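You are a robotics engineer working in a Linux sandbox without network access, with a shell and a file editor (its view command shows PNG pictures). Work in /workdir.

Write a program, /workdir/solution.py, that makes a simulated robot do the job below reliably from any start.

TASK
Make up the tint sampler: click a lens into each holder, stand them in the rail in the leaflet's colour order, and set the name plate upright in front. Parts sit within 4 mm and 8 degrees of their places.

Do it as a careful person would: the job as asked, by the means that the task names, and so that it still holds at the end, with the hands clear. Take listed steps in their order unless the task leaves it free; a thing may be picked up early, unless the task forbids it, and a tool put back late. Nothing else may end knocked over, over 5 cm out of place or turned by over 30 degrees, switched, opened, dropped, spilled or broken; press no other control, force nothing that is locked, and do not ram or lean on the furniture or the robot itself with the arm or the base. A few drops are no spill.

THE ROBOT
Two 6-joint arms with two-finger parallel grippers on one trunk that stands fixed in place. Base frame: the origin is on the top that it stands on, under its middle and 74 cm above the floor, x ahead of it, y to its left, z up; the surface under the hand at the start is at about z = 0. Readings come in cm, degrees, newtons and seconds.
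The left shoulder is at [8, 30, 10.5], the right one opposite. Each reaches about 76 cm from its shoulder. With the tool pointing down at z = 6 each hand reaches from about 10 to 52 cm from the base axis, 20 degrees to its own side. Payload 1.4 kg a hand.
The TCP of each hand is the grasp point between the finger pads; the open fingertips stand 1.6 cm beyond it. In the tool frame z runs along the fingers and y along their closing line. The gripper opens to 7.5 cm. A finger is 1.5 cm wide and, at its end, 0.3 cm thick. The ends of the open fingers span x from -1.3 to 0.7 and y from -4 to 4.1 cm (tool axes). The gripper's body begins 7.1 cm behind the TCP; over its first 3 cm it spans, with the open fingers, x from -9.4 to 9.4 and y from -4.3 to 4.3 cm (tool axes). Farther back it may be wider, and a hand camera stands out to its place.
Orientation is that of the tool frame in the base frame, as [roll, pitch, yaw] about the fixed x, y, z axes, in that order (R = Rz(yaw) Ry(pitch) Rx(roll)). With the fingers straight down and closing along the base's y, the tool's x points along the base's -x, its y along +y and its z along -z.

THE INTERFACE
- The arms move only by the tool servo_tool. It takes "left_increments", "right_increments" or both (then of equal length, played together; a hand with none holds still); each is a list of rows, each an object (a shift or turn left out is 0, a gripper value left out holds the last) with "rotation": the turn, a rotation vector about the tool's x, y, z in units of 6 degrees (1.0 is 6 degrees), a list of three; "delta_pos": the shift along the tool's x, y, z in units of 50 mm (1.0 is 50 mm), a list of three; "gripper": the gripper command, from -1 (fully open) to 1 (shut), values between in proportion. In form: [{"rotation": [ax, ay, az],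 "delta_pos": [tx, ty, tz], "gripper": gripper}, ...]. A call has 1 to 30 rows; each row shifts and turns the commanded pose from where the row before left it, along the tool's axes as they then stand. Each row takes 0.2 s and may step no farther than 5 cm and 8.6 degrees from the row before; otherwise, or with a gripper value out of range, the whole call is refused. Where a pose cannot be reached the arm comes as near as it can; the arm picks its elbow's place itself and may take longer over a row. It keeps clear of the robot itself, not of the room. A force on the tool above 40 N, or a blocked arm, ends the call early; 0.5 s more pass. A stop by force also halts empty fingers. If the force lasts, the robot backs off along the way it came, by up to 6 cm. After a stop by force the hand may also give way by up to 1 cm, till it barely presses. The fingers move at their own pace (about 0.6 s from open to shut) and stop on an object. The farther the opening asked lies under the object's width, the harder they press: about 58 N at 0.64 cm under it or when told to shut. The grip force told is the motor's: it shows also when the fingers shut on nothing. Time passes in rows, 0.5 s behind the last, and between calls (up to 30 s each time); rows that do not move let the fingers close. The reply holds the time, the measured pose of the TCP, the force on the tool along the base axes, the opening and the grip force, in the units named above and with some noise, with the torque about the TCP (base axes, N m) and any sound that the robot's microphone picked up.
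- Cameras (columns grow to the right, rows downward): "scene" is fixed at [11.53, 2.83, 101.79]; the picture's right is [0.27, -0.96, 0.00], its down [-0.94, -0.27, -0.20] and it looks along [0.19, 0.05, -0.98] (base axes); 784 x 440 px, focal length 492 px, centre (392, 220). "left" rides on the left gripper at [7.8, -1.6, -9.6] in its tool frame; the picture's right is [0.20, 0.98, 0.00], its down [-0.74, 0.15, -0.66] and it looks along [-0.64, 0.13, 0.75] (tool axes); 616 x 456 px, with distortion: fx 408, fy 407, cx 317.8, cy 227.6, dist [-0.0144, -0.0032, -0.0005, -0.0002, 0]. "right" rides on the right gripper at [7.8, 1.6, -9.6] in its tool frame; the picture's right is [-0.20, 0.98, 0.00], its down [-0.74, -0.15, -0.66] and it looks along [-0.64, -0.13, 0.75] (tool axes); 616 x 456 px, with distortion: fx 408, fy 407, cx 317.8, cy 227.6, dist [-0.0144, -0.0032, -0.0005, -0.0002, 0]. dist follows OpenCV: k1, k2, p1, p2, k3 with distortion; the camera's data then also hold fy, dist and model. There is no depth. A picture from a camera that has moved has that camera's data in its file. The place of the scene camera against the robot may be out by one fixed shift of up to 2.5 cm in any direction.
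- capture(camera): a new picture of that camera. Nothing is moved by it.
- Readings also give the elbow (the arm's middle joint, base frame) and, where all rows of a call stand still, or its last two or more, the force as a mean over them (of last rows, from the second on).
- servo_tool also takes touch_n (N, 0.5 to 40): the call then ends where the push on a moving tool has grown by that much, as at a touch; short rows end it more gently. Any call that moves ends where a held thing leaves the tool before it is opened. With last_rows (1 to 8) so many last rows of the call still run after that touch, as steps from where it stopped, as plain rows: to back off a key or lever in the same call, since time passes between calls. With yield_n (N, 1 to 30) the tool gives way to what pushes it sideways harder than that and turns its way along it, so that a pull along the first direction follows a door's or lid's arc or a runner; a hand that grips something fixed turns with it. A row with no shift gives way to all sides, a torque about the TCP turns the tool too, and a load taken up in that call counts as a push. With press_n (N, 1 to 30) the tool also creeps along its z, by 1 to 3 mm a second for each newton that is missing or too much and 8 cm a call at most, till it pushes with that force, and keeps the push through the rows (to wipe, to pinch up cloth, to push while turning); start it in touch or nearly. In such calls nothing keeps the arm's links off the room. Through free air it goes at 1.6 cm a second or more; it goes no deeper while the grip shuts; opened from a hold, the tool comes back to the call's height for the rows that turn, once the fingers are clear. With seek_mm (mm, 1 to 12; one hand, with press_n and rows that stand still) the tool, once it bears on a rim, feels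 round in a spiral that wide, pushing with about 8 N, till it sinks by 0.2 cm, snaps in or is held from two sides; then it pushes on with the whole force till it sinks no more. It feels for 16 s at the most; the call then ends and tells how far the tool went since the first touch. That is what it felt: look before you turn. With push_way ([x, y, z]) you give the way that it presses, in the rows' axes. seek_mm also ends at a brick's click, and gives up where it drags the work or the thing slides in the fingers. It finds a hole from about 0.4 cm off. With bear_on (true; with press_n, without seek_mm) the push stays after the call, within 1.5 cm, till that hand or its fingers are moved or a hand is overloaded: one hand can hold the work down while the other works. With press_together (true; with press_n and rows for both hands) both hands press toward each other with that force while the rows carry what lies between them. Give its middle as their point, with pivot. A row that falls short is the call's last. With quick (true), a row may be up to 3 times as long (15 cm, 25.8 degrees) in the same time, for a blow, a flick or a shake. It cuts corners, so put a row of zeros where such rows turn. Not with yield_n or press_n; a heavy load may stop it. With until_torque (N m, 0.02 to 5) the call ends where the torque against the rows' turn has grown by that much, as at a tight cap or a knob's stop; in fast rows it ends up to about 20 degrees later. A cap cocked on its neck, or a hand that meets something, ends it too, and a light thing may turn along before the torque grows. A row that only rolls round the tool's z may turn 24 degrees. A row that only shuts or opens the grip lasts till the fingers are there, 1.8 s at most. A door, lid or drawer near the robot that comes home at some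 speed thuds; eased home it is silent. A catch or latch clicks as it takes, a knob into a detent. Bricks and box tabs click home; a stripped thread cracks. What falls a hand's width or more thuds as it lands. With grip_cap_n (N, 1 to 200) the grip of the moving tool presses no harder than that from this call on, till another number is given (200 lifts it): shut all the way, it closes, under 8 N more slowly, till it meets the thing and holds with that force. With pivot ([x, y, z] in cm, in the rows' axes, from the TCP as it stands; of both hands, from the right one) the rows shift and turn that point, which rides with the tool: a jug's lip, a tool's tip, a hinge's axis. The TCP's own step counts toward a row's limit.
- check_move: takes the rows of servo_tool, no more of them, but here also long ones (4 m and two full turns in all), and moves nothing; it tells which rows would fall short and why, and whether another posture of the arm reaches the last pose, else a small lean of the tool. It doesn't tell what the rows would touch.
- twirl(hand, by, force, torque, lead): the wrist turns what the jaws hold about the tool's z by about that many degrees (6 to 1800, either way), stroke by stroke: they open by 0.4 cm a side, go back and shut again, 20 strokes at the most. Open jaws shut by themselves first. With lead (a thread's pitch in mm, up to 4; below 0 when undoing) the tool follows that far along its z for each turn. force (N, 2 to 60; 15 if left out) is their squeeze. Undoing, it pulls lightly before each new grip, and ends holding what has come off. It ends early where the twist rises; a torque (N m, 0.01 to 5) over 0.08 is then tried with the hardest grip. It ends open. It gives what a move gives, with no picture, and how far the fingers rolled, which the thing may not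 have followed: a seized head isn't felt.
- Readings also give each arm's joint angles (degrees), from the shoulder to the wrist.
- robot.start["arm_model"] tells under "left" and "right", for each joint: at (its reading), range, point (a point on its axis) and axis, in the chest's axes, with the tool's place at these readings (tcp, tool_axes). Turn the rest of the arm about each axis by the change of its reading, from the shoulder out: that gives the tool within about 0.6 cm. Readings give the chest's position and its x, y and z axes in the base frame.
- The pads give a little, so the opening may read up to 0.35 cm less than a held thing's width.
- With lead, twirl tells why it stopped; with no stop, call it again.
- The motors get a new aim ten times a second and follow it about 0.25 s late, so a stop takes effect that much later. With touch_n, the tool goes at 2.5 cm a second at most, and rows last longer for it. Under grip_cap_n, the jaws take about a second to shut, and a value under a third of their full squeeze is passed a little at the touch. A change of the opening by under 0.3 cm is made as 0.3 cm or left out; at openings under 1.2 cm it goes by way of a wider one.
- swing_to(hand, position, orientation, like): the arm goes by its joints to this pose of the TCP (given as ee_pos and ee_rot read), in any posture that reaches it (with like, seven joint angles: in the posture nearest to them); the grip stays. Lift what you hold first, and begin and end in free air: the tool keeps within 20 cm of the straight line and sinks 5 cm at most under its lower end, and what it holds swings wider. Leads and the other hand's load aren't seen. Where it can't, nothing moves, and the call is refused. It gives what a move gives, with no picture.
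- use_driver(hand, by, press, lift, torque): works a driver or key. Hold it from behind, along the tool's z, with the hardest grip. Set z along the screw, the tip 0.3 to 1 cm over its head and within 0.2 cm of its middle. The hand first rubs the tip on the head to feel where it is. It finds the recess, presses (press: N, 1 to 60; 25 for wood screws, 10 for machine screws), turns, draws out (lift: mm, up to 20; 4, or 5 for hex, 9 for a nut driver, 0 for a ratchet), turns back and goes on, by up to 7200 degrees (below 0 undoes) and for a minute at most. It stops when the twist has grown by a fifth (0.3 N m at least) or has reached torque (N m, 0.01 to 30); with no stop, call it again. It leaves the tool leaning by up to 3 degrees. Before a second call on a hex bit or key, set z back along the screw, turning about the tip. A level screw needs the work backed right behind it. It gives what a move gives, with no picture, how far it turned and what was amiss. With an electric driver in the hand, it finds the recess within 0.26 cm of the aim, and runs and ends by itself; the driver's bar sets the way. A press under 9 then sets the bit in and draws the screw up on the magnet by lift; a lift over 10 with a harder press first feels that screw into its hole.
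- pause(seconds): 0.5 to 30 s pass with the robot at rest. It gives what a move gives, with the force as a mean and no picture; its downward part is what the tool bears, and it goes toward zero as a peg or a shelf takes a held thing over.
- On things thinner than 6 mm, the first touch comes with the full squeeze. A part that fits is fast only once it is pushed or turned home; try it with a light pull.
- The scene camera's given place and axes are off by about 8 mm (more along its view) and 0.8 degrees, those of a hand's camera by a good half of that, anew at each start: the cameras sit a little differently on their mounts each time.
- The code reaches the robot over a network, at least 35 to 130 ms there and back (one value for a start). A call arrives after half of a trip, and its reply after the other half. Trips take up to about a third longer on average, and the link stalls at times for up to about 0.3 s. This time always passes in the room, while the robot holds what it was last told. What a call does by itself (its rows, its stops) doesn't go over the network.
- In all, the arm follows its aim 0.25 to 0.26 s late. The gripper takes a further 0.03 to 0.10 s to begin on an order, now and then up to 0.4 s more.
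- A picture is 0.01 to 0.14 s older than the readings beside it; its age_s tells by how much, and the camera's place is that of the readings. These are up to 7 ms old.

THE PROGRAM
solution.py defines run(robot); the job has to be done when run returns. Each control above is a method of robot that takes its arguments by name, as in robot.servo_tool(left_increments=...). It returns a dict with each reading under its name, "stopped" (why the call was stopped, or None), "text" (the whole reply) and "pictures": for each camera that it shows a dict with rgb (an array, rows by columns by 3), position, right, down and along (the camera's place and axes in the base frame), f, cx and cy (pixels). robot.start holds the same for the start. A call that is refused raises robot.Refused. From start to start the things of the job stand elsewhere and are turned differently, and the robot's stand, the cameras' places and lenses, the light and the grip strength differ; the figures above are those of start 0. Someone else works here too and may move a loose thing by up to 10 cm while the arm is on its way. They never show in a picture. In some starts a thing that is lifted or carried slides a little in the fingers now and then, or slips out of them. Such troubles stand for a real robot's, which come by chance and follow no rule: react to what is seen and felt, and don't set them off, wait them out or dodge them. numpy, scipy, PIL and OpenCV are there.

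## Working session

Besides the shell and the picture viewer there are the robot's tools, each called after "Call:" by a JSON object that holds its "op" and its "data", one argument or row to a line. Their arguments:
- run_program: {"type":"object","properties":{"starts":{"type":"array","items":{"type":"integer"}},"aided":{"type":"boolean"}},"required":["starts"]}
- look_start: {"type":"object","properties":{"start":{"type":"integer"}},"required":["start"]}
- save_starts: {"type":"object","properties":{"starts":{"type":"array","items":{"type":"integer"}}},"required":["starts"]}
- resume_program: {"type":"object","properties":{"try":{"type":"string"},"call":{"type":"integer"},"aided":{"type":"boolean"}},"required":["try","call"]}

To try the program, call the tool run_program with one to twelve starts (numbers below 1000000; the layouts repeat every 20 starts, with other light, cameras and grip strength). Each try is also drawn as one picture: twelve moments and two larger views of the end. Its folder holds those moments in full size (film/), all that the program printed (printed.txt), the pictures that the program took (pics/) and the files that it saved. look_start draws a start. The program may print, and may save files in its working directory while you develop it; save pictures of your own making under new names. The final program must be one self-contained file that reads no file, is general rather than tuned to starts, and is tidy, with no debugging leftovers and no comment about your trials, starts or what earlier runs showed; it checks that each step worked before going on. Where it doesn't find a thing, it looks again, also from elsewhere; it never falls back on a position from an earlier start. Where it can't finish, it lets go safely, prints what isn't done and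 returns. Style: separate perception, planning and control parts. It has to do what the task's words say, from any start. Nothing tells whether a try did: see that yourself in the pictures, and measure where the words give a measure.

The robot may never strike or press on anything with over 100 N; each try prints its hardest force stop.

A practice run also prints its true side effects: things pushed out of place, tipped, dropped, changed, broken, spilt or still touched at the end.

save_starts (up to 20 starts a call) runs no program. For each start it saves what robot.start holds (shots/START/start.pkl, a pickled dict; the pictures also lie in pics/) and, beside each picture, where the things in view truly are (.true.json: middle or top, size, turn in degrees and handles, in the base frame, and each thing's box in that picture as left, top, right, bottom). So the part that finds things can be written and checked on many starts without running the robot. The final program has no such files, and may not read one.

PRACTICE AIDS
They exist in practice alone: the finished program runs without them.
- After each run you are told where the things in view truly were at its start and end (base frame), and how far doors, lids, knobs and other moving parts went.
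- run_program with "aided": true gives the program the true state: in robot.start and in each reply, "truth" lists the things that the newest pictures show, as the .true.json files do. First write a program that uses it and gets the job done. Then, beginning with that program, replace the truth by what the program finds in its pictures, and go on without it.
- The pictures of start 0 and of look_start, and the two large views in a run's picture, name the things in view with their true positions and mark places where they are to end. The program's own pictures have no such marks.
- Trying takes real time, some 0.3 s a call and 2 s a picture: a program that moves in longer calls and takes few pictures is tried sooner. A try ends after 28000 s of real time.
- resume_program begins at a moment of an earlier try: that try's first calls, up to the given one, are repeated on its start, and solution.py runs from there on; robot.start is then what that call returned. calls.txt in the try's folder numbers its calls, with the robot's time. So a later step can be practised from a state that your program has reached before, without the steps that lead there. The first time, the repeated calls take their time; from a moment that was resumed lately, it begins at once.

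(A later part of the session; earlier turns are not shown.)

```bash
cd /workdir/dev; cat p1_geom.py p2_shapes.py
```

```text
"""Make up the tint sampler: lenses into holders, holders into the rail, name plate in front.

Lengths are in cm and angles in degrees unless a name says otherwise.  A pose is a 4x4 matrix.
The file has four parts: shapes of the things, perception, planning and control, and the job itself.
"""
import contextlib
import copy
import itertools
from collections import namedtuple

import cv2
import numpy as np
from scipy import ndimage
from scipy.optimize import least_squares, linear_sum_assignment, linprog
from scipy.spatial import ConvexHull
from scipy.spatial.transform import Rotation


# ======================================================================================
# Geometry
# ======================================================================================

X, Y, Z = np.eye(3)


def pose(rotation=None, place=(0.0, 0.0, 0.0)):
    result = np.eye(4)
    if rotation is not None:
        result[:3, :3] = rotation
    result[:3, 3] = place
    return result


def turn(vector):
    """Rotation matrix of a rotation vector in degrees."""
    return cv2.Rodrigues(np.radians(np.asarray(vector, float)))[0]


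def turn_of(rotation):
    return np.degrees(Rotation.from_matrix(rotation).as_rotvec())


def inverse(frame):
    return pose(frame[:3, :3].T, -frame[:3, :3].T @ frame[:3, 3])


def carry(frame, points):
    return np.asarray(points, float) @ frame[:3, :3].T + frame[:3, 3]


def shifted(frame, shift):
    return pose(frame[:3, :3], frame[:3, 3] + shift)


def nudged(frame, step):
    """The frame shifted by step[:3] and turned about its origin by step[3:], both in its own axes."""
    return frame @ pose(turn(step[3:]), step[:3])


def step_between(first, second):
    """The step that nudges the first frame into the second."""
    between = inverse(first) @ second
    return np.r_[between[:3, 3], turn_of(between[:3, :3])]


def flat_pose(x, y, z, yaw=0.0):
    return pose(turn(Z * yaw), (x, y, z))


def yaw_of(frame):
    return float(np.degrees(np.arctan2(frame[1, 0], frame[0, 0])))


def tilt_of(frame):
    """The turn about a level axis that leads from straight up to the frame's z axis."""
    return unit(np.cross(Z, frame[:3, 2])) * np.degrees(np.arccos(np.clip(frame[2, 2], -1, 1)))


def wrapped(angle, period=360.0):
    return (angle + period / 2) % period - period / 2


def unit(vectors):
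    vectors = np.asarray(vectors, float)
    return vectors / np.maximum(np.linalg.norm(vectors, axis=-1, keepdims=True), 1e-9)


def sample_line(start, end, spacing, margin=0.0):
    """Evenly spread points on a line and the line's direction at each."""
    start, end = np.asarray(start, float), np.asarray(end, float)
    length = np.linalg.norm(end - start)
    count = max(1, int(round((length - 2 * margin) / spacing)))
    along = margin + (np.arange(count) + 0.5) / count * (length - 2 * margin)
    way = (end - start) / length
    return start + along[:, None] * way, np.tile(way, (count, 1))


# ======================================================================================
# Shapes of the things
# ======================================================================================

BOARD_HALF = (14.5, 40.0)
BOARD_FACE_HALF = (14.32, 39.83)
BOARD_TOP = 0.9
PEDESTAL_TOP = 2.1
PEDESTAL_RADIUS = 1.3

LENS_RADIUS = 2.09
LENS_THICKNESS = 0.4
LENS_RIM = 0.29

RING_RADIUS = 2.64
RING_HOLE = 1.87
RING_MOUTH = 2.28
RING_LEDGE = 0.476
HOLDER_THICKNESS = 0.8
HANDLE_HALF_WIDTH = 0.696
HANDLE_END = 7.98
HANDLE_FOOT = 0.02
HANDLE_TOP = 0.745
TAPER = (0.205, 0.126, 0.06)
RING_BEVEL = 0.092
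FOOT_BEVEL = 0.052
GLANCING = 0.15

PLATE_HALF_LENGTH = 6.0
PLATE_HALF_THICKNESS = 0.15
PLATE_HEIGHT = 3.4
STRIPE = (3.05, 3.37)
STRIPE_HALF_LENGTH = 5.956
REST_HALF = (6.59, 0.8)
REST_HEIGHT = 0.99

# The stand's frame lies on the table under its middle, x away from the robot and y along the rail.
# All places are given in that frame as it is at the start.
SLOTS = 7
STAND_BEHIND_BOARD_MIDDLE = 7.5
BASE_HALF = (4.95, 20.97)
BASE_TOP = 2.5
BASE_BEVEL = 0.08
BASE_FOOT = 0.05
RAIL_HALF_LENGTH = 20.31
RAIL_FRONT = -1.9
SLOT_PITCH = 5.8
SLOT_HALF_WIDTH = 0.735
SLOT_CHAMFER = 0.38
SLOT_FLOOR = 2.08
FRONT_WALL_END = 3.28
BACK_WALL_END = 5.08
BACK_WALL_FACE = 2.79
BACK_WALL_REAR = 1.97
FRONT_WALL_FACE = 3.63
FRONT_WALL_OUTSIDE = 4.24
PLATE_SLOT_X = -4.0
PLATE_BOX_HALF = (0.71, 6.71)
PLATE_MOUTH_HALF = (0.35, 6.22)
PLATE_BOX_TOP = 3.49

# The slots lean back by 45 degrees: SLOT_UP runs up a slot, SLOT_OUT out of its back wall.
SLOT_UP = unit([1.0, 0.0, 1.0])
SLOT_OUT = unit([-1.0, 0.0, 1.0])

# A finger's outline in the tool frame, y counted outward from half the opening.
FINGER_OUTLINE = np.array([[-4.21, 0.10, -3.0], [-0.65, -0.04, 1.24], [0.59, -0.02, 1.46],
                           [0.73, 0.21, 1.40], [0.81, 0.65, -1.42], [0.87, 1.46, -3.5]])
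PAD_OUTLINE = np.array([[0.81, 0, -1.42], [0.73, 0, 1.4], [0.6, 0, 1.48], [-0.58, 0, 1.48], [-4.21, 0, -3.0]])
FINGER_ROOT = np.array([[0.9, 2.75, -6.2], [0.9, 2.85, -9.0], [0.9, 0.2, -9.0], [-6.0, 0.2, -5.0]])


class Solid:
    """A convex body that hides what lies behind it."""

    def __init__(self, corners):
        self.corners = np.asarray(corners, float)
        self.planes = np.unique(ConvexHull(corners).equations.round(6), axis=0)

    def distance(self, points):
        """How far the nearest of the points keeps off, at the least; negative inside."""
        return (points @ self.planes[:, :3].T + self.planes[:, 3]).max(1).min()

    def tops(self, frame, places):
        """How high the solid, set at this pose, reaches over each place; zero where it is not there."""
        planes = self.planes @ inverse(frame)
        at_table, is_roof = places[:, :2] @ planes[:, :2].T + planes[:, 3], planes[:, 2] > 0.01
        top = (-at_table[:, is_roof] / planes[is_roof, 2]).min(1)
        return top * ((at_table + np.outer(top, planes[:, 2])).max(1) < 1e-3)

    def hides(self, eye, points, grown=-0.03):
        at_eye = self.planes[:, :3] @ eye + self.planes[:, 3] - grown
        at_point = points @ self.planes[:, :3].T + self.planes[:, 3] - grown
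        with np.errstate(divide='ignore', invalid='ignore'):
            crossing = at_eye / (at_eye - at_point)
        enters = np.where((at_eye > 0) & (at_point < 0), crossing, 0.0).max(1)
        leaves = np.where((at_eye < 0) & (at_point > 0), crossing, 1.0).min(1)
        return (enters < leaves) & ~((at_eye > 0) & (at_point > 0)).any(1)


class Outlined(Solid):
    """A convex body that also knows its edges."""

    def __init__(self, corners, spacing):
        super().__init__(corners)
        corners, lines = self.corners, []
        touching = np.abs(corners @ self.planes[:, :3].T + self.planes[:, 3]) < 1e-4
        for first, second in itertools.combinations(range(len(corners)), 2):
            faces = self.planes[touching[first] & touching[second]]
            if len(faces) == 2:
                points, ways = sample_line(corners[first], corners[second], spacing, 0.04)
                left_first = np.cross(faces[0, :3], faces[1, :3]) @ ways[0] > 0
                lines.append((points, ways, np.tile(faces if left_first else faces[::-1], (len(points), 1, 1))))
        self.points, self.ways, self.faces = joined(lines)

    def facing(self, eye):
        """How squarely the eye sees the two faces beside each edge point, as a cosine."""
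        return (self.faces[..., :3] * unit(eye - self.points)[:, None]).sum(2)

    def outline(self, eye, glancing=0.0):
        """The edges against the background, with the body on their left.

        A glossy face that is seen at a glancing angle mirrors the background, and counts as such.
        """
        left, right = (self.facing(eye) > glancing).T
        return self.points[left != right], (self.ways * np.where(left, 1, -1)[:, None])[left != right]

    def creases(self, eye):
        """The edges between two faces that are both well in view."""
        in_view = self.facing(eye).min(1) > 0.05
        return self.points[in_view], self.ways[in_view]


def box_corners(xs, ys, zs):
    return np.array(list(itertools.product(xs, ys, zs)), float)


def block_corners(half, height):
    return box_corners(*np.outer(half, (-1, 1)), (0.0, height))


def circle(radius, count):
    angle = (np.arange(count) + 0.5) * 2 * np.pi / count
    radial = np.c_[np.cos(angle), np.sin(angle), np.zeros(count)]
    return radius * radial, np.cross(Z, radial)


def polygon(corners, spacing, margin=0.0, closed=True):
    corners = [np.asarray(corner, float) for corner in corners]
    ends = zip(corners, corners[1:] + corners[:1]) if closed else zip(corners, corners[1:])
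    return joined([sample_line(start, end, spacing, margin) for start, end in ends])


def rectangle(half, z, spacing, margin=0.0, x=0.0):
    signs = ((1, -1), (1, 1), (-1, 1), (-1, -1))
    return polygon([(x + i * half[0], j * half[1], z) for i, j in signs], spacing, margin)


def joined(parts):
    return tuple(np.concatenate(column) for column in zip(*parts))


def with_contrast(lines, contrast):
    """Contrast 1: darker on the left of the line's direction, seen from above; 0: not known."""
    return lines[0], lines[1], np.full(len(lines[0]), float(contrast))


def unhidden(lines, eye, solid):
    seen = ~solid.hides(eye, lines[0], 0.08)
    return tuple(column[seen] for column in lines)


def wall_silhouette(lines, low, high, eye):
    """The outline of an upright wall: its foot where it faces the eye, else its top."""
    points, ways = lines
    facing = ((eye - points) * np.cross(ways, Z)).sum(1) > 0
    near, far = (low, high) if eye[2] > (low + high) / 2 else (high, low)
    return points + np.where(facing, near, far)[:, None] * Z, ways


def disc(radius, low, high):
    points = circle(radius, 16)[0]
    return Solid(np.r_[points + Z * low, points + Z * high])


def disc_face(radius):
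    return np.concatenate([circle(share * radius, int(40 * share))[0] for share in (0.2, 0.4, 0.6, 0.8, 1.0)])


def beside_line(xs, inner, outer, z):
    """Pairs of points to both sides of a stretch of the x axis."""
    return np.array([[(x, side * inner, z), (x, side * outer, z)] for x in xs for side in (1, -1)])


def around_circle(inner, outer, z):
    radial = circle(1.0, 16)[0]
    return np.stack([inner * radial, outer * radial], 1) + Z * z


# A loose thing's shape has solids, edges, and probes: pairs of points, the first on a dark or tinted
# part of it and the second on the pale board beside it.  Its yaws are those to try when searching.
# One that can fall also has points all over its underside, and the point there on which it would balance.

class LensShape:
    """Origin in the middle of the lens."""

    probes = around_circle(1.7, 2.6, 0.0)
    yaws = (0,)
    balance = -Z * LENS_THICKNESS / 2
    underside = disc_face(LENS_RADIUS) + balance

    def __init__(self):
        self.rim = circle(LENS_RADIUS, 56)
        self.solids = [disc(LENS_RADIUS, -LENS_THICKNESS / 2, LENS_THICKNESS / 2)]

    def edges(self, eye):
        return with_contrast(wall_silhouette(self.rim, -LENS_RIM / 2, LENS_RIM / 2, eye), 1)


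class HolderShape:
    """Origin under the middle of the ring, recess up, the handle along -x."""

    probes = np.r_[around_circle(2.3, 3.5, 0.4), beside_line(np.linspace(-7.4, -3.8, 6), 0.0, 1.5, 0.4)]
    yaws = range(0, 360, 6)
    balance = -X * 1.55
    underside = np.r_[disc_face(RING_RADIUS), box_corners(-np.linspace(RING_RADIUS, HANDLE_END, 16), (-0.6, 0.6), [0])]

    def __init__(self, filled):
        self.filled = filled
        points, ways = circle(RING_RADIUS, 64)
        free = (points[:, 0] > 0) | (np.abs(points[:, 1]) > HANDLE_HALF_WIDTH + 0.15)
        self.outer = points[free], ways[free]
        points, ways = circle(RING_HOLE, 40)
        self.hole = points, -ways
        across, through = np.array([-1, 1]) * HANDLE_HALF_WIDTH, np.array([HANDLE_FOOT, HANDLE_TOP])
        tapered = np.array([1, -1])
        self.handle = Outlined(np.r_[box_corners((-RING_RADIUS, TAPER[0] - HANDLE_END), across, through),
                                     box_corners([-HANDLE_END], across + tapered * TAPER[1],
                                                 through + tapered * TAPER[2])], 0.2)
        self.solids = [self.handle, disc(RING_RADIUS, 0.0, HOLDER_THICKNESS)]

    def edges(self, eye):
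        points, ways = wall_silhouette(self.outer, FOOT_BEVEL, HOLDER_THICKNESS - RING_BEVEL, eye)
        seen = ~self.handle.hides(eye, points)
        parts = [(points[seen], ways[seen])]
        points, ways = self.handle.outline(eye, GLANCING)
        seen = (points[:, 0] < -RING_RADIUS - 0.3) & ~self.solids[1].hides(eye, points, 0.1)
        parts.append((points[seen], ways[seen]))
        if not self.filled:
            points, ways = wall_silhouette(self.hole, 0.0, RING_LEDGE, eye)
            seen = np.ones(len(points), bool)
            for height, radius in ((HOLDER_THICKNESS, RING_MOUTH - 0.1), (RING_LEDGE, RING_HOLE + 0.01)):
                share = (height - points[:, 2]) / (eye[2] - points[:, 2])
                seen &= np.linalg.norm((points + share[:, None] * (eye - points))[:, :2], axis=1) < radius
            parts.append((points[seen], ways[seen]))
        return with_contrast(joined(parts), 1)


class PlateShape:
    """Origin under the middle of the plate, x along it.  Both faces bear lettering and a dark stripe.

    At first the plate stands in a wooden rest, which shows its place better than its own thin ends do.
    """

    probes = beside_line(np.linspace(-5.5, 5.5, 12), 0.3, 2.6, 1.7)
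    yaws = range(-90, 90, 4)

    def __init__(self, in_rest):
        self.plate = Outlined(block_corners((PLATE_HALF_LENGTH, PLATE_HALF_THICKNESS), PLATE_HEIGHT), 0.1)
        self.rest = Outlined(block_corners(REST_HALF, REST_HEIGHT), 0.15) if in_rest else None
        self.solids = [self.plate] + [self.rest] * in_rest

    def edges(self, eye):
        points, ways = self.plate.creases(eye)
        at_ends = np.abs(ways[:, 0]) < 0.5
        parts = [with_contrast(joined([self.plate.outline(eye), (points[at_ends], ways[at_ends])]), 0)]
        if self.rest:
            parts = [unhidden(parts[0], eye, self.rest), unhidden(with_contrast(self.rest.outline(eye), 1), eye, self.plate)]
        side = np.sign(eye[1])
        if abs(eye[1]) > 0.08 * np.linalg.norm(eye):
            corners = [(side * x, side * PLATE_HALF_THICKNESS, z) for x, z in (
                (STRIPE_HALF_LENGTH, STRIPE[0]), (-STRIPE_HALF_LENGTH, STRIPE[0]),
                (-STRIPE_HALF_LENGTH, STRIPE[1]), (STRIPE_HALF_LENGTH, STRIPE[1]))]
            parts.append(with_contrast(polygon(corners, 0.3), 1))
        return joined(parts)


class PropShape:
    """Something fixed that is only in the way: a lens's pedestal, or the block that the plate comes in."""

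    def __init__(self, solid):
        self.solids = [solid]


def in_rail(up, out, y):
    return up * SLOT_UP + out * SLOT_OUT + y * Y


def slot_y(index):
    """Slots are counted from the left, as the robot faces the stand."""
    return ((SLOTS - 1) / 2 - index) * SLOT_PITCH


def slot_place(index):
    """The pose of a holder that is home in its slot."""
    return pose(np.c_[SLOT_UP, Y, SLOT_OUT], in_rail(SLOT_FLOOR + HANDLE_END, BACK_WALL_FACE, slot_y(index)))


PLATE_PLACE = flat_pose(PLATE_SLOT_X, 0.0, BASE_TOP, 90.0)


class BoardShape:
    """The pale board that everything stands on."""

    solids = ()

    def __init__(self):
        points, ways = rectangle(BOARD_FACE_HALF, BOARD_TOP, 1.0, 0.5, -STAND_BEHIND_BOARD_MIDDLE)
        self.border = with_contrast((points, -ways), 1)

    def edges(self, eye):
        return self.border


class StandShape:
    """The base, the rail with its slots, and the slot for the plate."""

    def __init__(self):
        end = RAIL_HALF_LENGTH
        shoulder = np.array([RAIL_FRONT, 0, FRONT_WALL_OUTSIDE / SLOT_OUT[2] + RAIL_FRONT])
        front = [np.array([RAIL_FRONT, 0, BASE_TOP]), shoulder, in_rail(FRONT_WALL_END, FRONT_WALL_OUTSIDE, 0),
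                 in_rail(FRONT_WALL_END, FRONT_WALL_FACE + 0.2, 0)]
        back = [in_rail(BACK_WALL_END, BACK_WALL_FACE, 0), in_rail(BACK_WALL_END, BACK_WALL_REAR, 0)]
        back.append(np.array([back[1][0], 0, BASE_TOP]))
        feet = [np.array([x, 0, BASE_TOP]) for x in (front[3][0], -1.3)]
        self.solids = [Solid(box_corners((-BASE_HALF[0], BASE_HALF[0]), (-BASE_HALF[1], BASE_HALF[1]),
                                         (BOARD_TOP, BASE_TOP))),
                       Solid(box_corners(PLATE_SLOT_X + np.array([-1, 1]) * PLATE_BOX_HALF[0],
                                         (-PLATE_BOX_HALF[1], PLATE_BOX_HALF[1]), (BASE_TOP, PLATE_BOX_TOP))),
                       Solid([p + s * end * Y for p in front + feet[:1] for s in (-1, 1)]),
                       Solid([p + s * end * Y for p in back + feet[1:] for s in (-1, 1)])]
        lines = [sample_line(p - end * Y, p + end * Y, 0.8, 0.3) for p in front[:3] + back[:2]]
        for side in (-1, 1):
            lines.append(polygon([p + side * end * Y for p in front[:3]], 0.3, 0.15, closed=False))
            lines.append(polygon([p + side * end * Y for p in back], 0.3, 0.15, closed=False))
        borders = [end] + [slot_y(i) + s * SLOT_HALF_WIDTH for i in range(SLOTS) for s in (1, -1)] + [-end]
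        for left, right in zip(borders[::2], borders[1::2]):
            side = [(SLOT_FLOOR, left), (BACK_WALL_END - SLOT_CHAMFER, left), (BACK_WALL_END, left - SLOT_CHAMFER),
                    (BACK_WALL_END, right + SLOT_CHAMFER), (BACK_WALL_END - SLOT_CHAMFER, right), (SLOT_FLOOR, right)]
            self.solids.append(Solid([in_rail(up, out, y) for up, y in side
                                      for out in (BACK_WALL_FACE, FRONT_WALL_FACE)]))
            face = [in_rail(up, FRONT_WALL_FACE, y) for up, y in side]
            lines += [polygon(face[:3], 0.25, 0.08, closed=False), sample_line(face[2], face[3], 0.7, 0.2),
                      polygon(face[3:], 0.25, 0.08, closed=False)]
        lines += [rectangle(PLATE_BOX_HALF, PLATE_BOX_TOP, 0.4, 0.15, PLATE_SLOT_X),
                  rectangle(PLATE_MOUTH_HALF, PLATE_BOX_TOP, 0.4, 0.1, PLATE_SLOT_X)]
        self.fixed_lines = with_contrast(joined(lines), 0)
        self.base = rectangle(BASE_HALF, 0.0, 0.6, 0.3)

    def edges(self, eye):
        base = with_contrast(wall_silhouette(self.base, BOARD_TOP + BASE_FOOT, BASE_TOP - BASE_BEVEL, eye), 1)
        points, ways, contrast = joined([self.fixed_lines, base])
        seen = ~np.any([solid.hides(eye, points, -0.12 if i == 0 else -0.03) for i, solid in enumerate(self.solids)], axis=0)
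        return points[seen], ways[seen], contrast[seen]


class FingersShape:
    """Both fingers at one opening, in the tool frame."""

    def __init__(self, gap):
        self.gap = gap
        self.solids = []

    def corners(self, side, outline=FINGER_OUTLINE):
        return (outline + Y * self.gap / 2) * [1, side, 1]

    def edges(self, eye):
        parts = []
        for side in (1, -1):
            corners = self.corners(side)
            inner_face_seen = self.gap > 1.0 and side * eye[1] < self.gap / 2 - 0.7
            for i in range(0 if inner_face_seen else 2, len(corners) - 1):
                points, ways = sample_line(corners[i], corners[i + 1], 0.12 if i == 2 else 0.25, 0.06)
                parts.append((points, -side * ways))
        return with_contrast(joined(parts), 1)


def hand_points(gap):
    """Points on the fingers and on the underside of the gripper's body, in the tool frame."""
    outer_edge = [(-0.65, 0.25, 1.24), (-4.2, 1.3, -3.0)]
    finger = np.r_[polygon(np.r_[FINGER_ROOT[3:], FINGER_OUTLINE, FINGER_ROOT[:1]], 0.6, closed=False)[0],
                   polygon(outer_edge, 0.6, closed=False)[0], FINGER_OUTLINE[1:4], PAD_OUTLINE[3:4], outer_edge[:1]] + Y * gap / 2
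    body = box_corners(np.linspace(-9.4, 9.4, 11), np.linspace(-4.3, 4.3, 5), [-7.1])
    return np.r_[finger, finger * [1, -1, 1], body]
```

```bash
cd /workdir/dev; cat lean.py
```

```text
import numpy as np,cv2,itertools,time,os
from core import *
import core as S
RING_PROFILE=((RING_HOLE,2.02,2.11,RING_MOUTH,RING_RADIUS-RING_BEVEL,RING_RADIUS),(RING_LEDGE,RING_LEDGE,0.6,0.8,0.8,0.8-RING_BEVEL))
Lens.bare.underside=np.r_[disc_face(1.7),circle(LENS_RADIUS,60)[0]]+Lens.bare.balance
def tops_of(bodies,places):
    h=np.full(len(places),BOARD_TOP)
    for b in bodies:
        for i,s in enumerate(b.shape.solids):
            if b.shape is Holder.bare and i==1:
                r=np.linalg.norm((places-b.frame[:3,3])[:,:2],axis=1); h=np.maximum(h,b.frame[2,3]+np.interp(r,*RING_PROFILE,left=0,right=0))
            else: h=np.maximum(h,s.tops(b.frame,places))
    return h
class Relief:
    CELL=0.03
    def __init__(s,bodies,middle,reach):
        s.corner=middle[:2]-reach; a=np.arange(0,2*reach,s.CELL); g=level_grid(s.corner[0]+a,s.corner[1]+a,0.0)
        near=[b for b in bodies if distance_to(g[::20,::20].reshape(-1,3)+Z*1.2,[b])<1.5]
        s.h=tops_of(near,g.reshape(-1,3)).reshape(g.shape[:2])
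    def __call__(s,places):
        i,j=np.clip(np.round((places[:,:2]-s.corner)/s.CELL).astype(int),0,len(s.h)-1).T
        return s.h[i,j]
def at_rest(shape,level,relief,n=2):
    frame=level
    for _ in range(n):
        places,balance=carry(frame,shape.underside),carry(frame,shape.balance)
        planes=ConvexHull(np.r_[np.c_[(places-balance)[:,:2],relief(places)],[-Z]]).equations
        planes=planes[planes[:,2]>0.3]; lifts=-planes[:,3]/planes[:,2]
        rotation=turn(tilt_of(pose(np.c_[X,Y,planes[lifts.argmin(),:3]])))@level[:3,:3]
        frame=shifted(pose(rotation,level[:3,3]),Z*(lifts.min()-(level[:3,3]+rotation@shape.balance)[2]))
    return frame
CAP=float(os.environ.get('CAP',0.12)); OFF=float(os.environ.get('OFF',10)); WID=float(os.environ.get('WID',1.3))
def merit(sightings,images,shape,frame,blur):
    out=[]
    for g,im in zip(sightings,images):
        to=inverse(g.camera)@frame; p,w,_=shape.edges(inverse(to)[:3,3])
        px,n=g.view.pixels_and_normals(carry(to,p),w@to[:3,:3].T)
        rise=np.linalg.norm(g.view.sample(im,px+WID*blur*n)-g.view.sample(im,px-WID*blur*n),axis=1)
        out.append(np.mean(np.tanh(rise/CAP)*g.view.shows(px)))
    return np.mean(out)
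def search(sightings,shape,middle,bodies,reach=5.0,is_it=lambda f:True):
    relief=Relief(bodies,middle,reach+4)
    seeds=[middle]; 
    for span,step,blur,keep in ((reach,0.4,3.0,6),(0.4,0.1,1.2,3),(0.09,0.03,0.8,1)):
        images=[cv2.GaussianBlur(np.log(g.view.smooth+OFF),(0,0),0.7*blur) for g in sightings]
        a=np.arange(-span,span+0.01,step); found=[]
        for seed in seeds:
            fr=[at_rest(shape,flat_pose(seed[0]+x,seed[1]+y,2.0),relief) for x in a for y in a]
            m=np.array([merit(sightings,images,shape,f,blur) for f in fr]).reshape(len(a),-1)
            found+=[(m.ravel()[i],fr[i]) for i in np.flatnonzero(m==ndimage.maximum_filter(m,3))]
        found=[o for o in sorted(found,key=lambda o:-o[0]) if is_it(o[1])]
        seeds=[f[:3,3] for _,f in found[:keep]]
    return found
if __name__=='__main__':
    import ringcases as RC,t17,pc,sys
    for k in sorted(RC.cases(),key=lambda k:(k['col']!='grey',np.linalg.norm(k['off']))):
        if len(sys.argv)>1 and k['col'] not in sys.argv[1:]: continue
        rs=k['rs'][:3]; G=[RC.sighting(k,r) for r in rs]; pc.scene(S,rs[0]); known=t17.known_of(rs[0]); t0=time.time()
        for b in known:
            if isinstance(b,Holder) and np.linalg.norm((b.frame-k['ring'])[:2,3])<0.5: b.shape=Holder.bare
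        f=search(G,Lens.bare,k['at'],known)
        m,fr=f[0]; off=fr[:2,3]-k['ring'][:2,3]; other=next((o[0] for o in f if np.linalg.norm((o[1]-fr)[:2,3])>0.3),0)
        tints=[tint_of(g,Lens(Lens.bare,fr)) for g in G]
        print(k['run'],k['col'][:4],f"d{np.linalg.norm(k['off']):.2f} t{k['tilt']:2d} | err",fr[:3,3]-k['true'],f"t{np.linalg.norm(tilt_of(fr)):2.0f} dir {wrapped(np.degrees(np.arctan2(*off)-np.arctan2(*k['off']))):4.0f} m{m:.2f} next{other:.2f}",'tint',np.array([tint_mismatch(k['tint'],t) for t in tints]),f'{time.time()-t0:.0f}s',flush=True)
```

```bash
cd /workdir/dev; cat p3_view.py
```

```text
# ======================================================================================
# Perception: fitting shapes to pictures
# ======================================================================================

EDGE_NOISE_PX = 1.0
EDGE_SPACING_PX = 4.0
LEAST_EDGE_STRENGTH = 3.0
GLARE_WEIGHT = 0.35  # of an edge whose contrast is the wrong way round
MOUNT_SPREAD = np.array([0.8, 0.8, 1.4, 0.6, 0.6, 0.6])


def stated_camera_pose(picture):
    axes = np.array([picture['right'], picture['down'], picture['along']]).T
    return pose(Rotation.from_matrix(axes).as_matrix(), picture['position'])


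class View:
    """One picture of a hand camera."""

    def __init__(self, picture):
        self.rgb = np.asarray(picture['rgb'])
        self.height, self.width = self.rgb.shape[:2]
        self.focal = np.array([picture['f'], picture.get('fy', picture['f'])], float)
        self.centre = np.array([picture['cx'], picture['cy']], float)
        self.distortion = np.array(picture.get('dist', np.zeros(5)), float)
        self.smooth = cv2.GaussianBlur(self.rgb.astype(np.float32), (0, 0), 0.6)
        self.paleness = np.log(self.smooth.min(2) + 15.0)
        self.blocked = np.zeros((self.height, self.width), np.uint8)

    def project(self, points):
        """Pixels of points given in the camera's frame; far outside the picture for points beside it."""
        depth = points[..., 2]
        x, y = (points[..., i] / np.maximum(depth, 1e-3) for i in (0, 1))
        square = np.minimum(x * x + y * y, 2.0)
        k1, k2, p1, p2, k3 = self.distortion
        scale = 1 + square * (k1 + square * (k2 + square * k3))
        xc, yc = np.clip(x, -1.5, 1.5), np.clip(y, -1.5, 1.5)
        bent = np.stack([x * scale + 2 * p1 * xc * yc + p2 * (square + 2 * xc * xc),
                         y * scale + 2 * p2 * xc * yc + p1 * (square + 2 * yc * yc)], -1)
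        return np.where(depth[..., None] > 0.5, np.clip(bent, -20, 20), -20.0) * self.focal + self.centre

    def shows(self, pixels, margin=3):
        column, row = np.round(pixels[..., 0]).astype(int), np.round(pixels[..., 1]).astype(int)
        inside = (column >= margin) & (row >= margin) & (column < self.width - margin) & (row < self.height - margin)
        return inside & (self.blocked[np.where(inside, row, 0), np.where(inside, column, 0)] == 0)

    def block(self, points, margin=4):
        """Hide the convex hull of points in the camera's frame."""
        hull = cv2.convexHull(np.round(self.project(points)).astype(np.int32))
        cv2.fillConvexPoly(self.blocked, hull, 1)
        cv2.polylines(self.blocked, [hull], True, 1, 2 * margin)

    @staticmethod
    def sample(image, pixels):
        grid = np.asarray(pixels, np.float32).reshape(len(pixels), -1, 2)
        values = cv2.remap(image, grid[..., 0], grid[..., 1], cv2.INTER_LINEAR, borderMode=cv2.BORDER_REPLICATE)
        return values.reshape(np.shape(pixels)[:-1] + image.shape[2:])

    def pixels_and_normals(self, points, ways):
        pixels = self.project(points)
        along = unit(self.project(points + 0.01 * ways) - pixels)
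        return pixels, np.c_[-along[:, 1], along[:, 0]]

    def find_edges(self, pixels, normals, contrast, reach):
        """How far along each normal the likeliest edge lies, and its strength."""
        steps = np.arange(-reach - 1, reach + 1.01, 0.5)
        line = pixels[:, None] + steps[None, :, None] * normals[:, None]
        sideways = np.c_[normals[:, 1], -normals[:, 0]][:, None]
        profile = np.mean([self.sample(self.smooth, line + side * sideways) for side in (-1.2, 0, 1.2)], axis=0)
        slope = np.sqrt(((profile[:, 2:] - profile[:, :-2]) ** 2).mean(2))
        palest = profile.min(2)
        slope[(palest[:, 2:] - palest[:, :-2]) * contrast[:, None] < 0] *= GLARE_WEIGHT
        middle = slope[:, 1:-1]
        is_peak = (middle >= slope[:, 2:]) & (middle >= slope[:, :-2])
        nearness = np.exp(-0.5 * (steps[2:-2] / (0.7 * reach)) ** 2)
        merit = is_peak * np.minimum(middle, 16 + 0.2 * middle) * nearness
        best, each = merit.argmax(1), np.arange(len(pixels))
        before, peak, after = slope[each, best], slope[each, best + 1], slope[each, best + 2]
        offset = steps[best + 2] + 0.25 * (before - after) / np.minimum(before - 2 * peak + after, -1e-6)
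        found = merit.max(1) > 0
        return np.where(found, offset, 0.0), np.where(found, peak, 0.0)


class Body:
    """A shape at a pose.  Its slack tells how far it may be off along and about its own axes."""

    def __init__(self, shape, frame, slack=(0, 0, 0, 0, 0, 0)):
        self.shape = shape
        self.frame = frame
        self.slack = np.array(slack, float)
        self.seen = 0
        self.support = 0.0


def visible_edges(view, camera, body, bodies):
    """The edge points of a body, in its own frame, that the camera should see."""
    to_body = inverse(body.frame) @ camera
    points, ways, contrast = body.shape.edges(to_body[:3, 3])
    pixels = view.project(carry(inverse(to_body), points))
    travelled = np.cumsum(np.minimum(np.linalg.norm(np.diff(pixels, axis=0, prepend=-99), axis=1), EDGE_SPACING_PX))
    seen = view.shows(pixels) & (np.diff(travelled // EDGE_SPACING_PX, prepend=-1) > 0)
    points, ways, contrast = points[seen], ways[seen], contrast[seen]
    seen = np.ones(len(points), bool)
    for other in bodies:
        if other is not body and len(points):
            to_other = inverse(other.frame)
            eye, there = carry(to_other, camera[:3, 3]), carry(to_other @ body.frame, points)
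            for solid in other.shape.solids:
                seen &= ~solid.hides(eye, there, 0.08)
    return points[seen], ways[seen], contrast[seen]


def outline_merits(view, points, ways, contrast, moved, blur):
    """How well an outline, given in the camera's frame, lies on the picture in each of its moved places."""
    paleness = cv2.GaussianBlur(view.paleness, (0, 0), 0.7 * blur)
    across = 1.2 * blur * view.pixels_and_normals(points, ways)[1]
    pixels = view.project(moved)
    rise = view.sample(paleness, pixels + across) - view.sample(paleness, pixels - across)
    return (np.clip(np.where(contrast != 0, rise, np.abs(rise) / 2), -0.2, 0.45) * view.shows(pixels)).sum(1)


def coarse_shift(view, camera, bodies, reach, hiders=(), rolls=(0.0,)):
    """The turn of the camera, up to reach pixels, that lays the bodies' outlines best on the picture."""
    lines = []
    for body in bodies:
        points, ways, contrast = visible_edges(view, camera, body, list(bodies) + list(hiders))
        to_camera = inverse(camera) @ body.frame
        lines.append((carry(to_camera, points), ways @ to_camera[:3, :3].T, contrast))
    points, ways, contrast = joined(lines)
    if len(points) < 8:
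        return np.zeros(6)
    step = max(1.5, reach / 14)
    grid = np.arange(-reach, reach + 0.1, step) / view.focal[0]
    turns = np.array(list(itertools.product(grid, grid, np.radians(rolls))))
    moved = np.einsum('pi,kij->kpj', points, Rotation.from_rotvec(turns).as_matrix())
    merit = outline_merits(view, points, ways, contrast, moved, step)
    merit *= 1 - 0.15 * (turns[:, :2] ** 2).sum(1) / grid[-1] ** 2
    return np.r_[0, 0, 0, np.degrees(turns[merit.argmax()])]


def coarse_nudge(view, camera, body, reach, hiders=()):
    """The nudge of a body, up to reach along and about its axes, that lays its outline best on the picture."""
    points, ways, contrast = visible_edges(view, camera, body, hiders)
    if len(points) < 8 or not any(reach):
        return np.zeros(6)
    steps = np.array(list(itertools.product(*[np.linspace(-r, r, 13 if r else 1) for r in reach])))
    to_camera = inverse(camera) @ body.frame
    rotations = Rotation.from_rotvec(steps[:, 3:], degrees=True).as_matrix()
    moved = carry(to_camera, np.einsum('kij,pj->kpi', rotations, points) + steps[:, None, :3])
    merit = outline_merits(view, carry(to_camera, points), ways @ to_camera[:3, :3].T, contrast, moved, 2.0)
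    return steps[merit.argmax()]


def fit_bodies(view, camera, certainty, bodies, reaches=(8, 5, 3, 2), hiders=(), start=None):
    """Move the camera and the bodies that have slack until the bodies' edges lie on the picture's.

    certainty is the information matrix of the camera's pose, or None for a camera that is known.
    Returns the camera's pose and the information that the picture gave about it.
    """
    loose = [np.flatnonzero(body.slack) for body in bodies]
    columns = np.cumsum([6] + [len(axes) for axes in loose])
    prior = np.diag(np.concatenate([np.zeros(6)] + [b.slack[axes] ** -2.0 for b, axes in zip(bodies, loose)]))
    prior[:6, :6] = 1e9 * np.eye(6) if certainty is None else certainty
    expected_camera, expected = camera, [body.frame for body in bodies]
    camera = camera if start is None else start
    gained = np.zeros_like(prior)
    for reach in reaches:
        matches = [match_edges(view, camera, body, list(bodies) + list(hiders), reach) for body in bodies]
        for _ in range(4):
            gained, pull = np.zeros_like(prior), np.zeros(len(prior))
            for i, (body, (points, targets, normals)) in enumerate(zip(bodies, matches)):
                misfit, by_camera, by_body = edge_misfit(view, camera, body, points, targets, normals)
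                weight = 1 / (1 + (misfit / (0.3 * reach)) ** 2) ** 2 / EDGE_NOISE_PX ** 2
                where = np.r_[0:6, columns[i]:columns[i + 1]]
                slope = np.c_[by_camera, by_body[:, loose[i]]]
                gained[np.ix_(where, where)] += slope.T @ (weight[:, None] * slope)
                pull[where] += slope.T @ (weight * misfit)
                body.support = np.sum(np.abs(misfit) < 1.0) / max(body.seen, 1)
            drift = np.concatenate([step_between(expected_camera, camera)] + [
                step_between(frame, body.frame)[axes] for frame, body, axes in zip(expected, bodies, loose)])
            change = -np.linalg.solve(gained + prior, pull + prior @ drift)
            camera = nudged(camera, change[:6])
            for i, body in enumerate(bodies):
                step = np.zeros(6)
                step[loose[i]] = change[columns[i]:columns[i + 1]]
                body.frame = nudged(body.frame, step)
    rest = (gained + prior)[6:, 6:]
    return camera, gained[:6, :6] - gained[:6, 6:] @ np.linalg.solve(rest, gained[6:, :6])


def fitted_anew(view, camera, body, slack, search, hiders=()):
    """A copy of a body that is fitted after a coarse search, up to so far along and about its axes."""
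    hiders = [hider for hider in hiders if hider is not body]
    trial = Body(body.shape, nudged(body.frame, coarse_nudge(view, camera, body, search, hiders)), slack)
    for reaches in ((8, 5, 3), (2,)):
        fit_bodies(view, camera, None, [trial], reaches, hiders)
    return trial


def match_edges(view, camera, body, bodies, reach):
    points, ways, contrast = visible_edges(view, camera, body, bodies)
    body.seen = len(points)
    if not len(points):
        return points, np.zeros((0, 2)), np.zeros((0, 2))
    to_camera = inverse(camera) @ body.frame
    pixels, normals = view.pixels_and_normals(carry(to_camera, points), ways @ to_camera[:3, :3].T)
    offset, strength = view.find_edges(pixels, normals, contrast, reach)
    targets = pixels + offset[:, None] * normals
    found = (strength > LEAST_EDGE_STRENGTH) & view.shows(targets)
    return points[found], targets[found], normals[found]


def edge_misfit(view, camera, body, points, targets, normals):
    """Distances in pixels from the edges found, and their slopes by a nudge of the camera and of the body."""
    to_camera = inverse(camera) @ body.frame
    seen = carry(to_camera, points)
    misfit = ((view.project(seen) - targets) * normals).sum(1)
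    scaled = normals * view.focal / seen[:, 2:]
    slope = np.c_[scaled, -(scaled * seen[:, :2]).sum(1) / seen[:, 2]]
    own_slope = slope @ to_camera[:3, :3]
    by_camera = -np.c_[slope, np.radians(np.cross(seen, slope))]
    return misfit, by_camera, np.c_[own_slope, np.radians(np.cross(points, own_slope))]


def block_fingers(view, mount, gap):
    fingers, to_camera = FingersShape(gap), inverse(mount)
    for side in (1, -1):
        view.block(carry(to_camera, fingers.corners(side)[:5]))
        upper = np.r_[FINGER_OUTLINE[[0, 4, 5]], [[0.6, 0.0, -1.42]], FINGER_ROOT]
        view.block(carry(to_camera, fingers.corners(side, upper)))
    view.block(carry(to_camera, box_corners((-3.0, 1.5), (-4.3, 4.3), (-8.0, -7.0))))


def fit_mount(pictures, stated):
    """The camera's true pose on the tool, from pictures of the fingers at known openings, and how well it fits."""
    views = [View(dict(picture, rgb=np.dstack([np.max(picture['rgb'], 2)] * 3))) for picture, _ in pictures]
    fingers = [Body(FingersShape(gap), np.eye(4)) for _, gap in pictures]
    across = np.linspace(-1.8, 1.8, 23)
    shifts = np.array(list(itertools.product(across, across, np.linspace(-2.5, 2.5, 11))))
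    merit = np.zeros(len(shifts))
    for view, body in zip(views, fingers):
        points, ways, contrast = (column[::3] for column in visible_edges(view, stated, body, []))
        points = carry(inverse(stated), points)
        merit += outline_merits(view, points, ways @ stated[:3, :3], contrast, points - shifts[:, None], 4.0)

    def misfits(step):
        edges = [edge_misfit(view, nudged(stated, step), body, *match)[0]
                 for view, body, match in zip(views, fingers, matches)]
        return np.concatenate(edges + [step / MOUNT_SPREAD])

    step = np.r_[shifts[merit.argmax()], 0, 0, 0]
    for reach in (9, 6, 4, 3, 2, 2):
        matches = [match_edges(view, nudged(stated, step), body, [], reach) for view, body in zip(views, fingers)]
        step = least_squares(misfits, step, loss='cauchy', f_scale=0.3 * reach).x
    return nudged(stated, step), np.sum(np.abs(misfits(step)[:-6]) < 1) / sum(body.seen for body in fingers)
```

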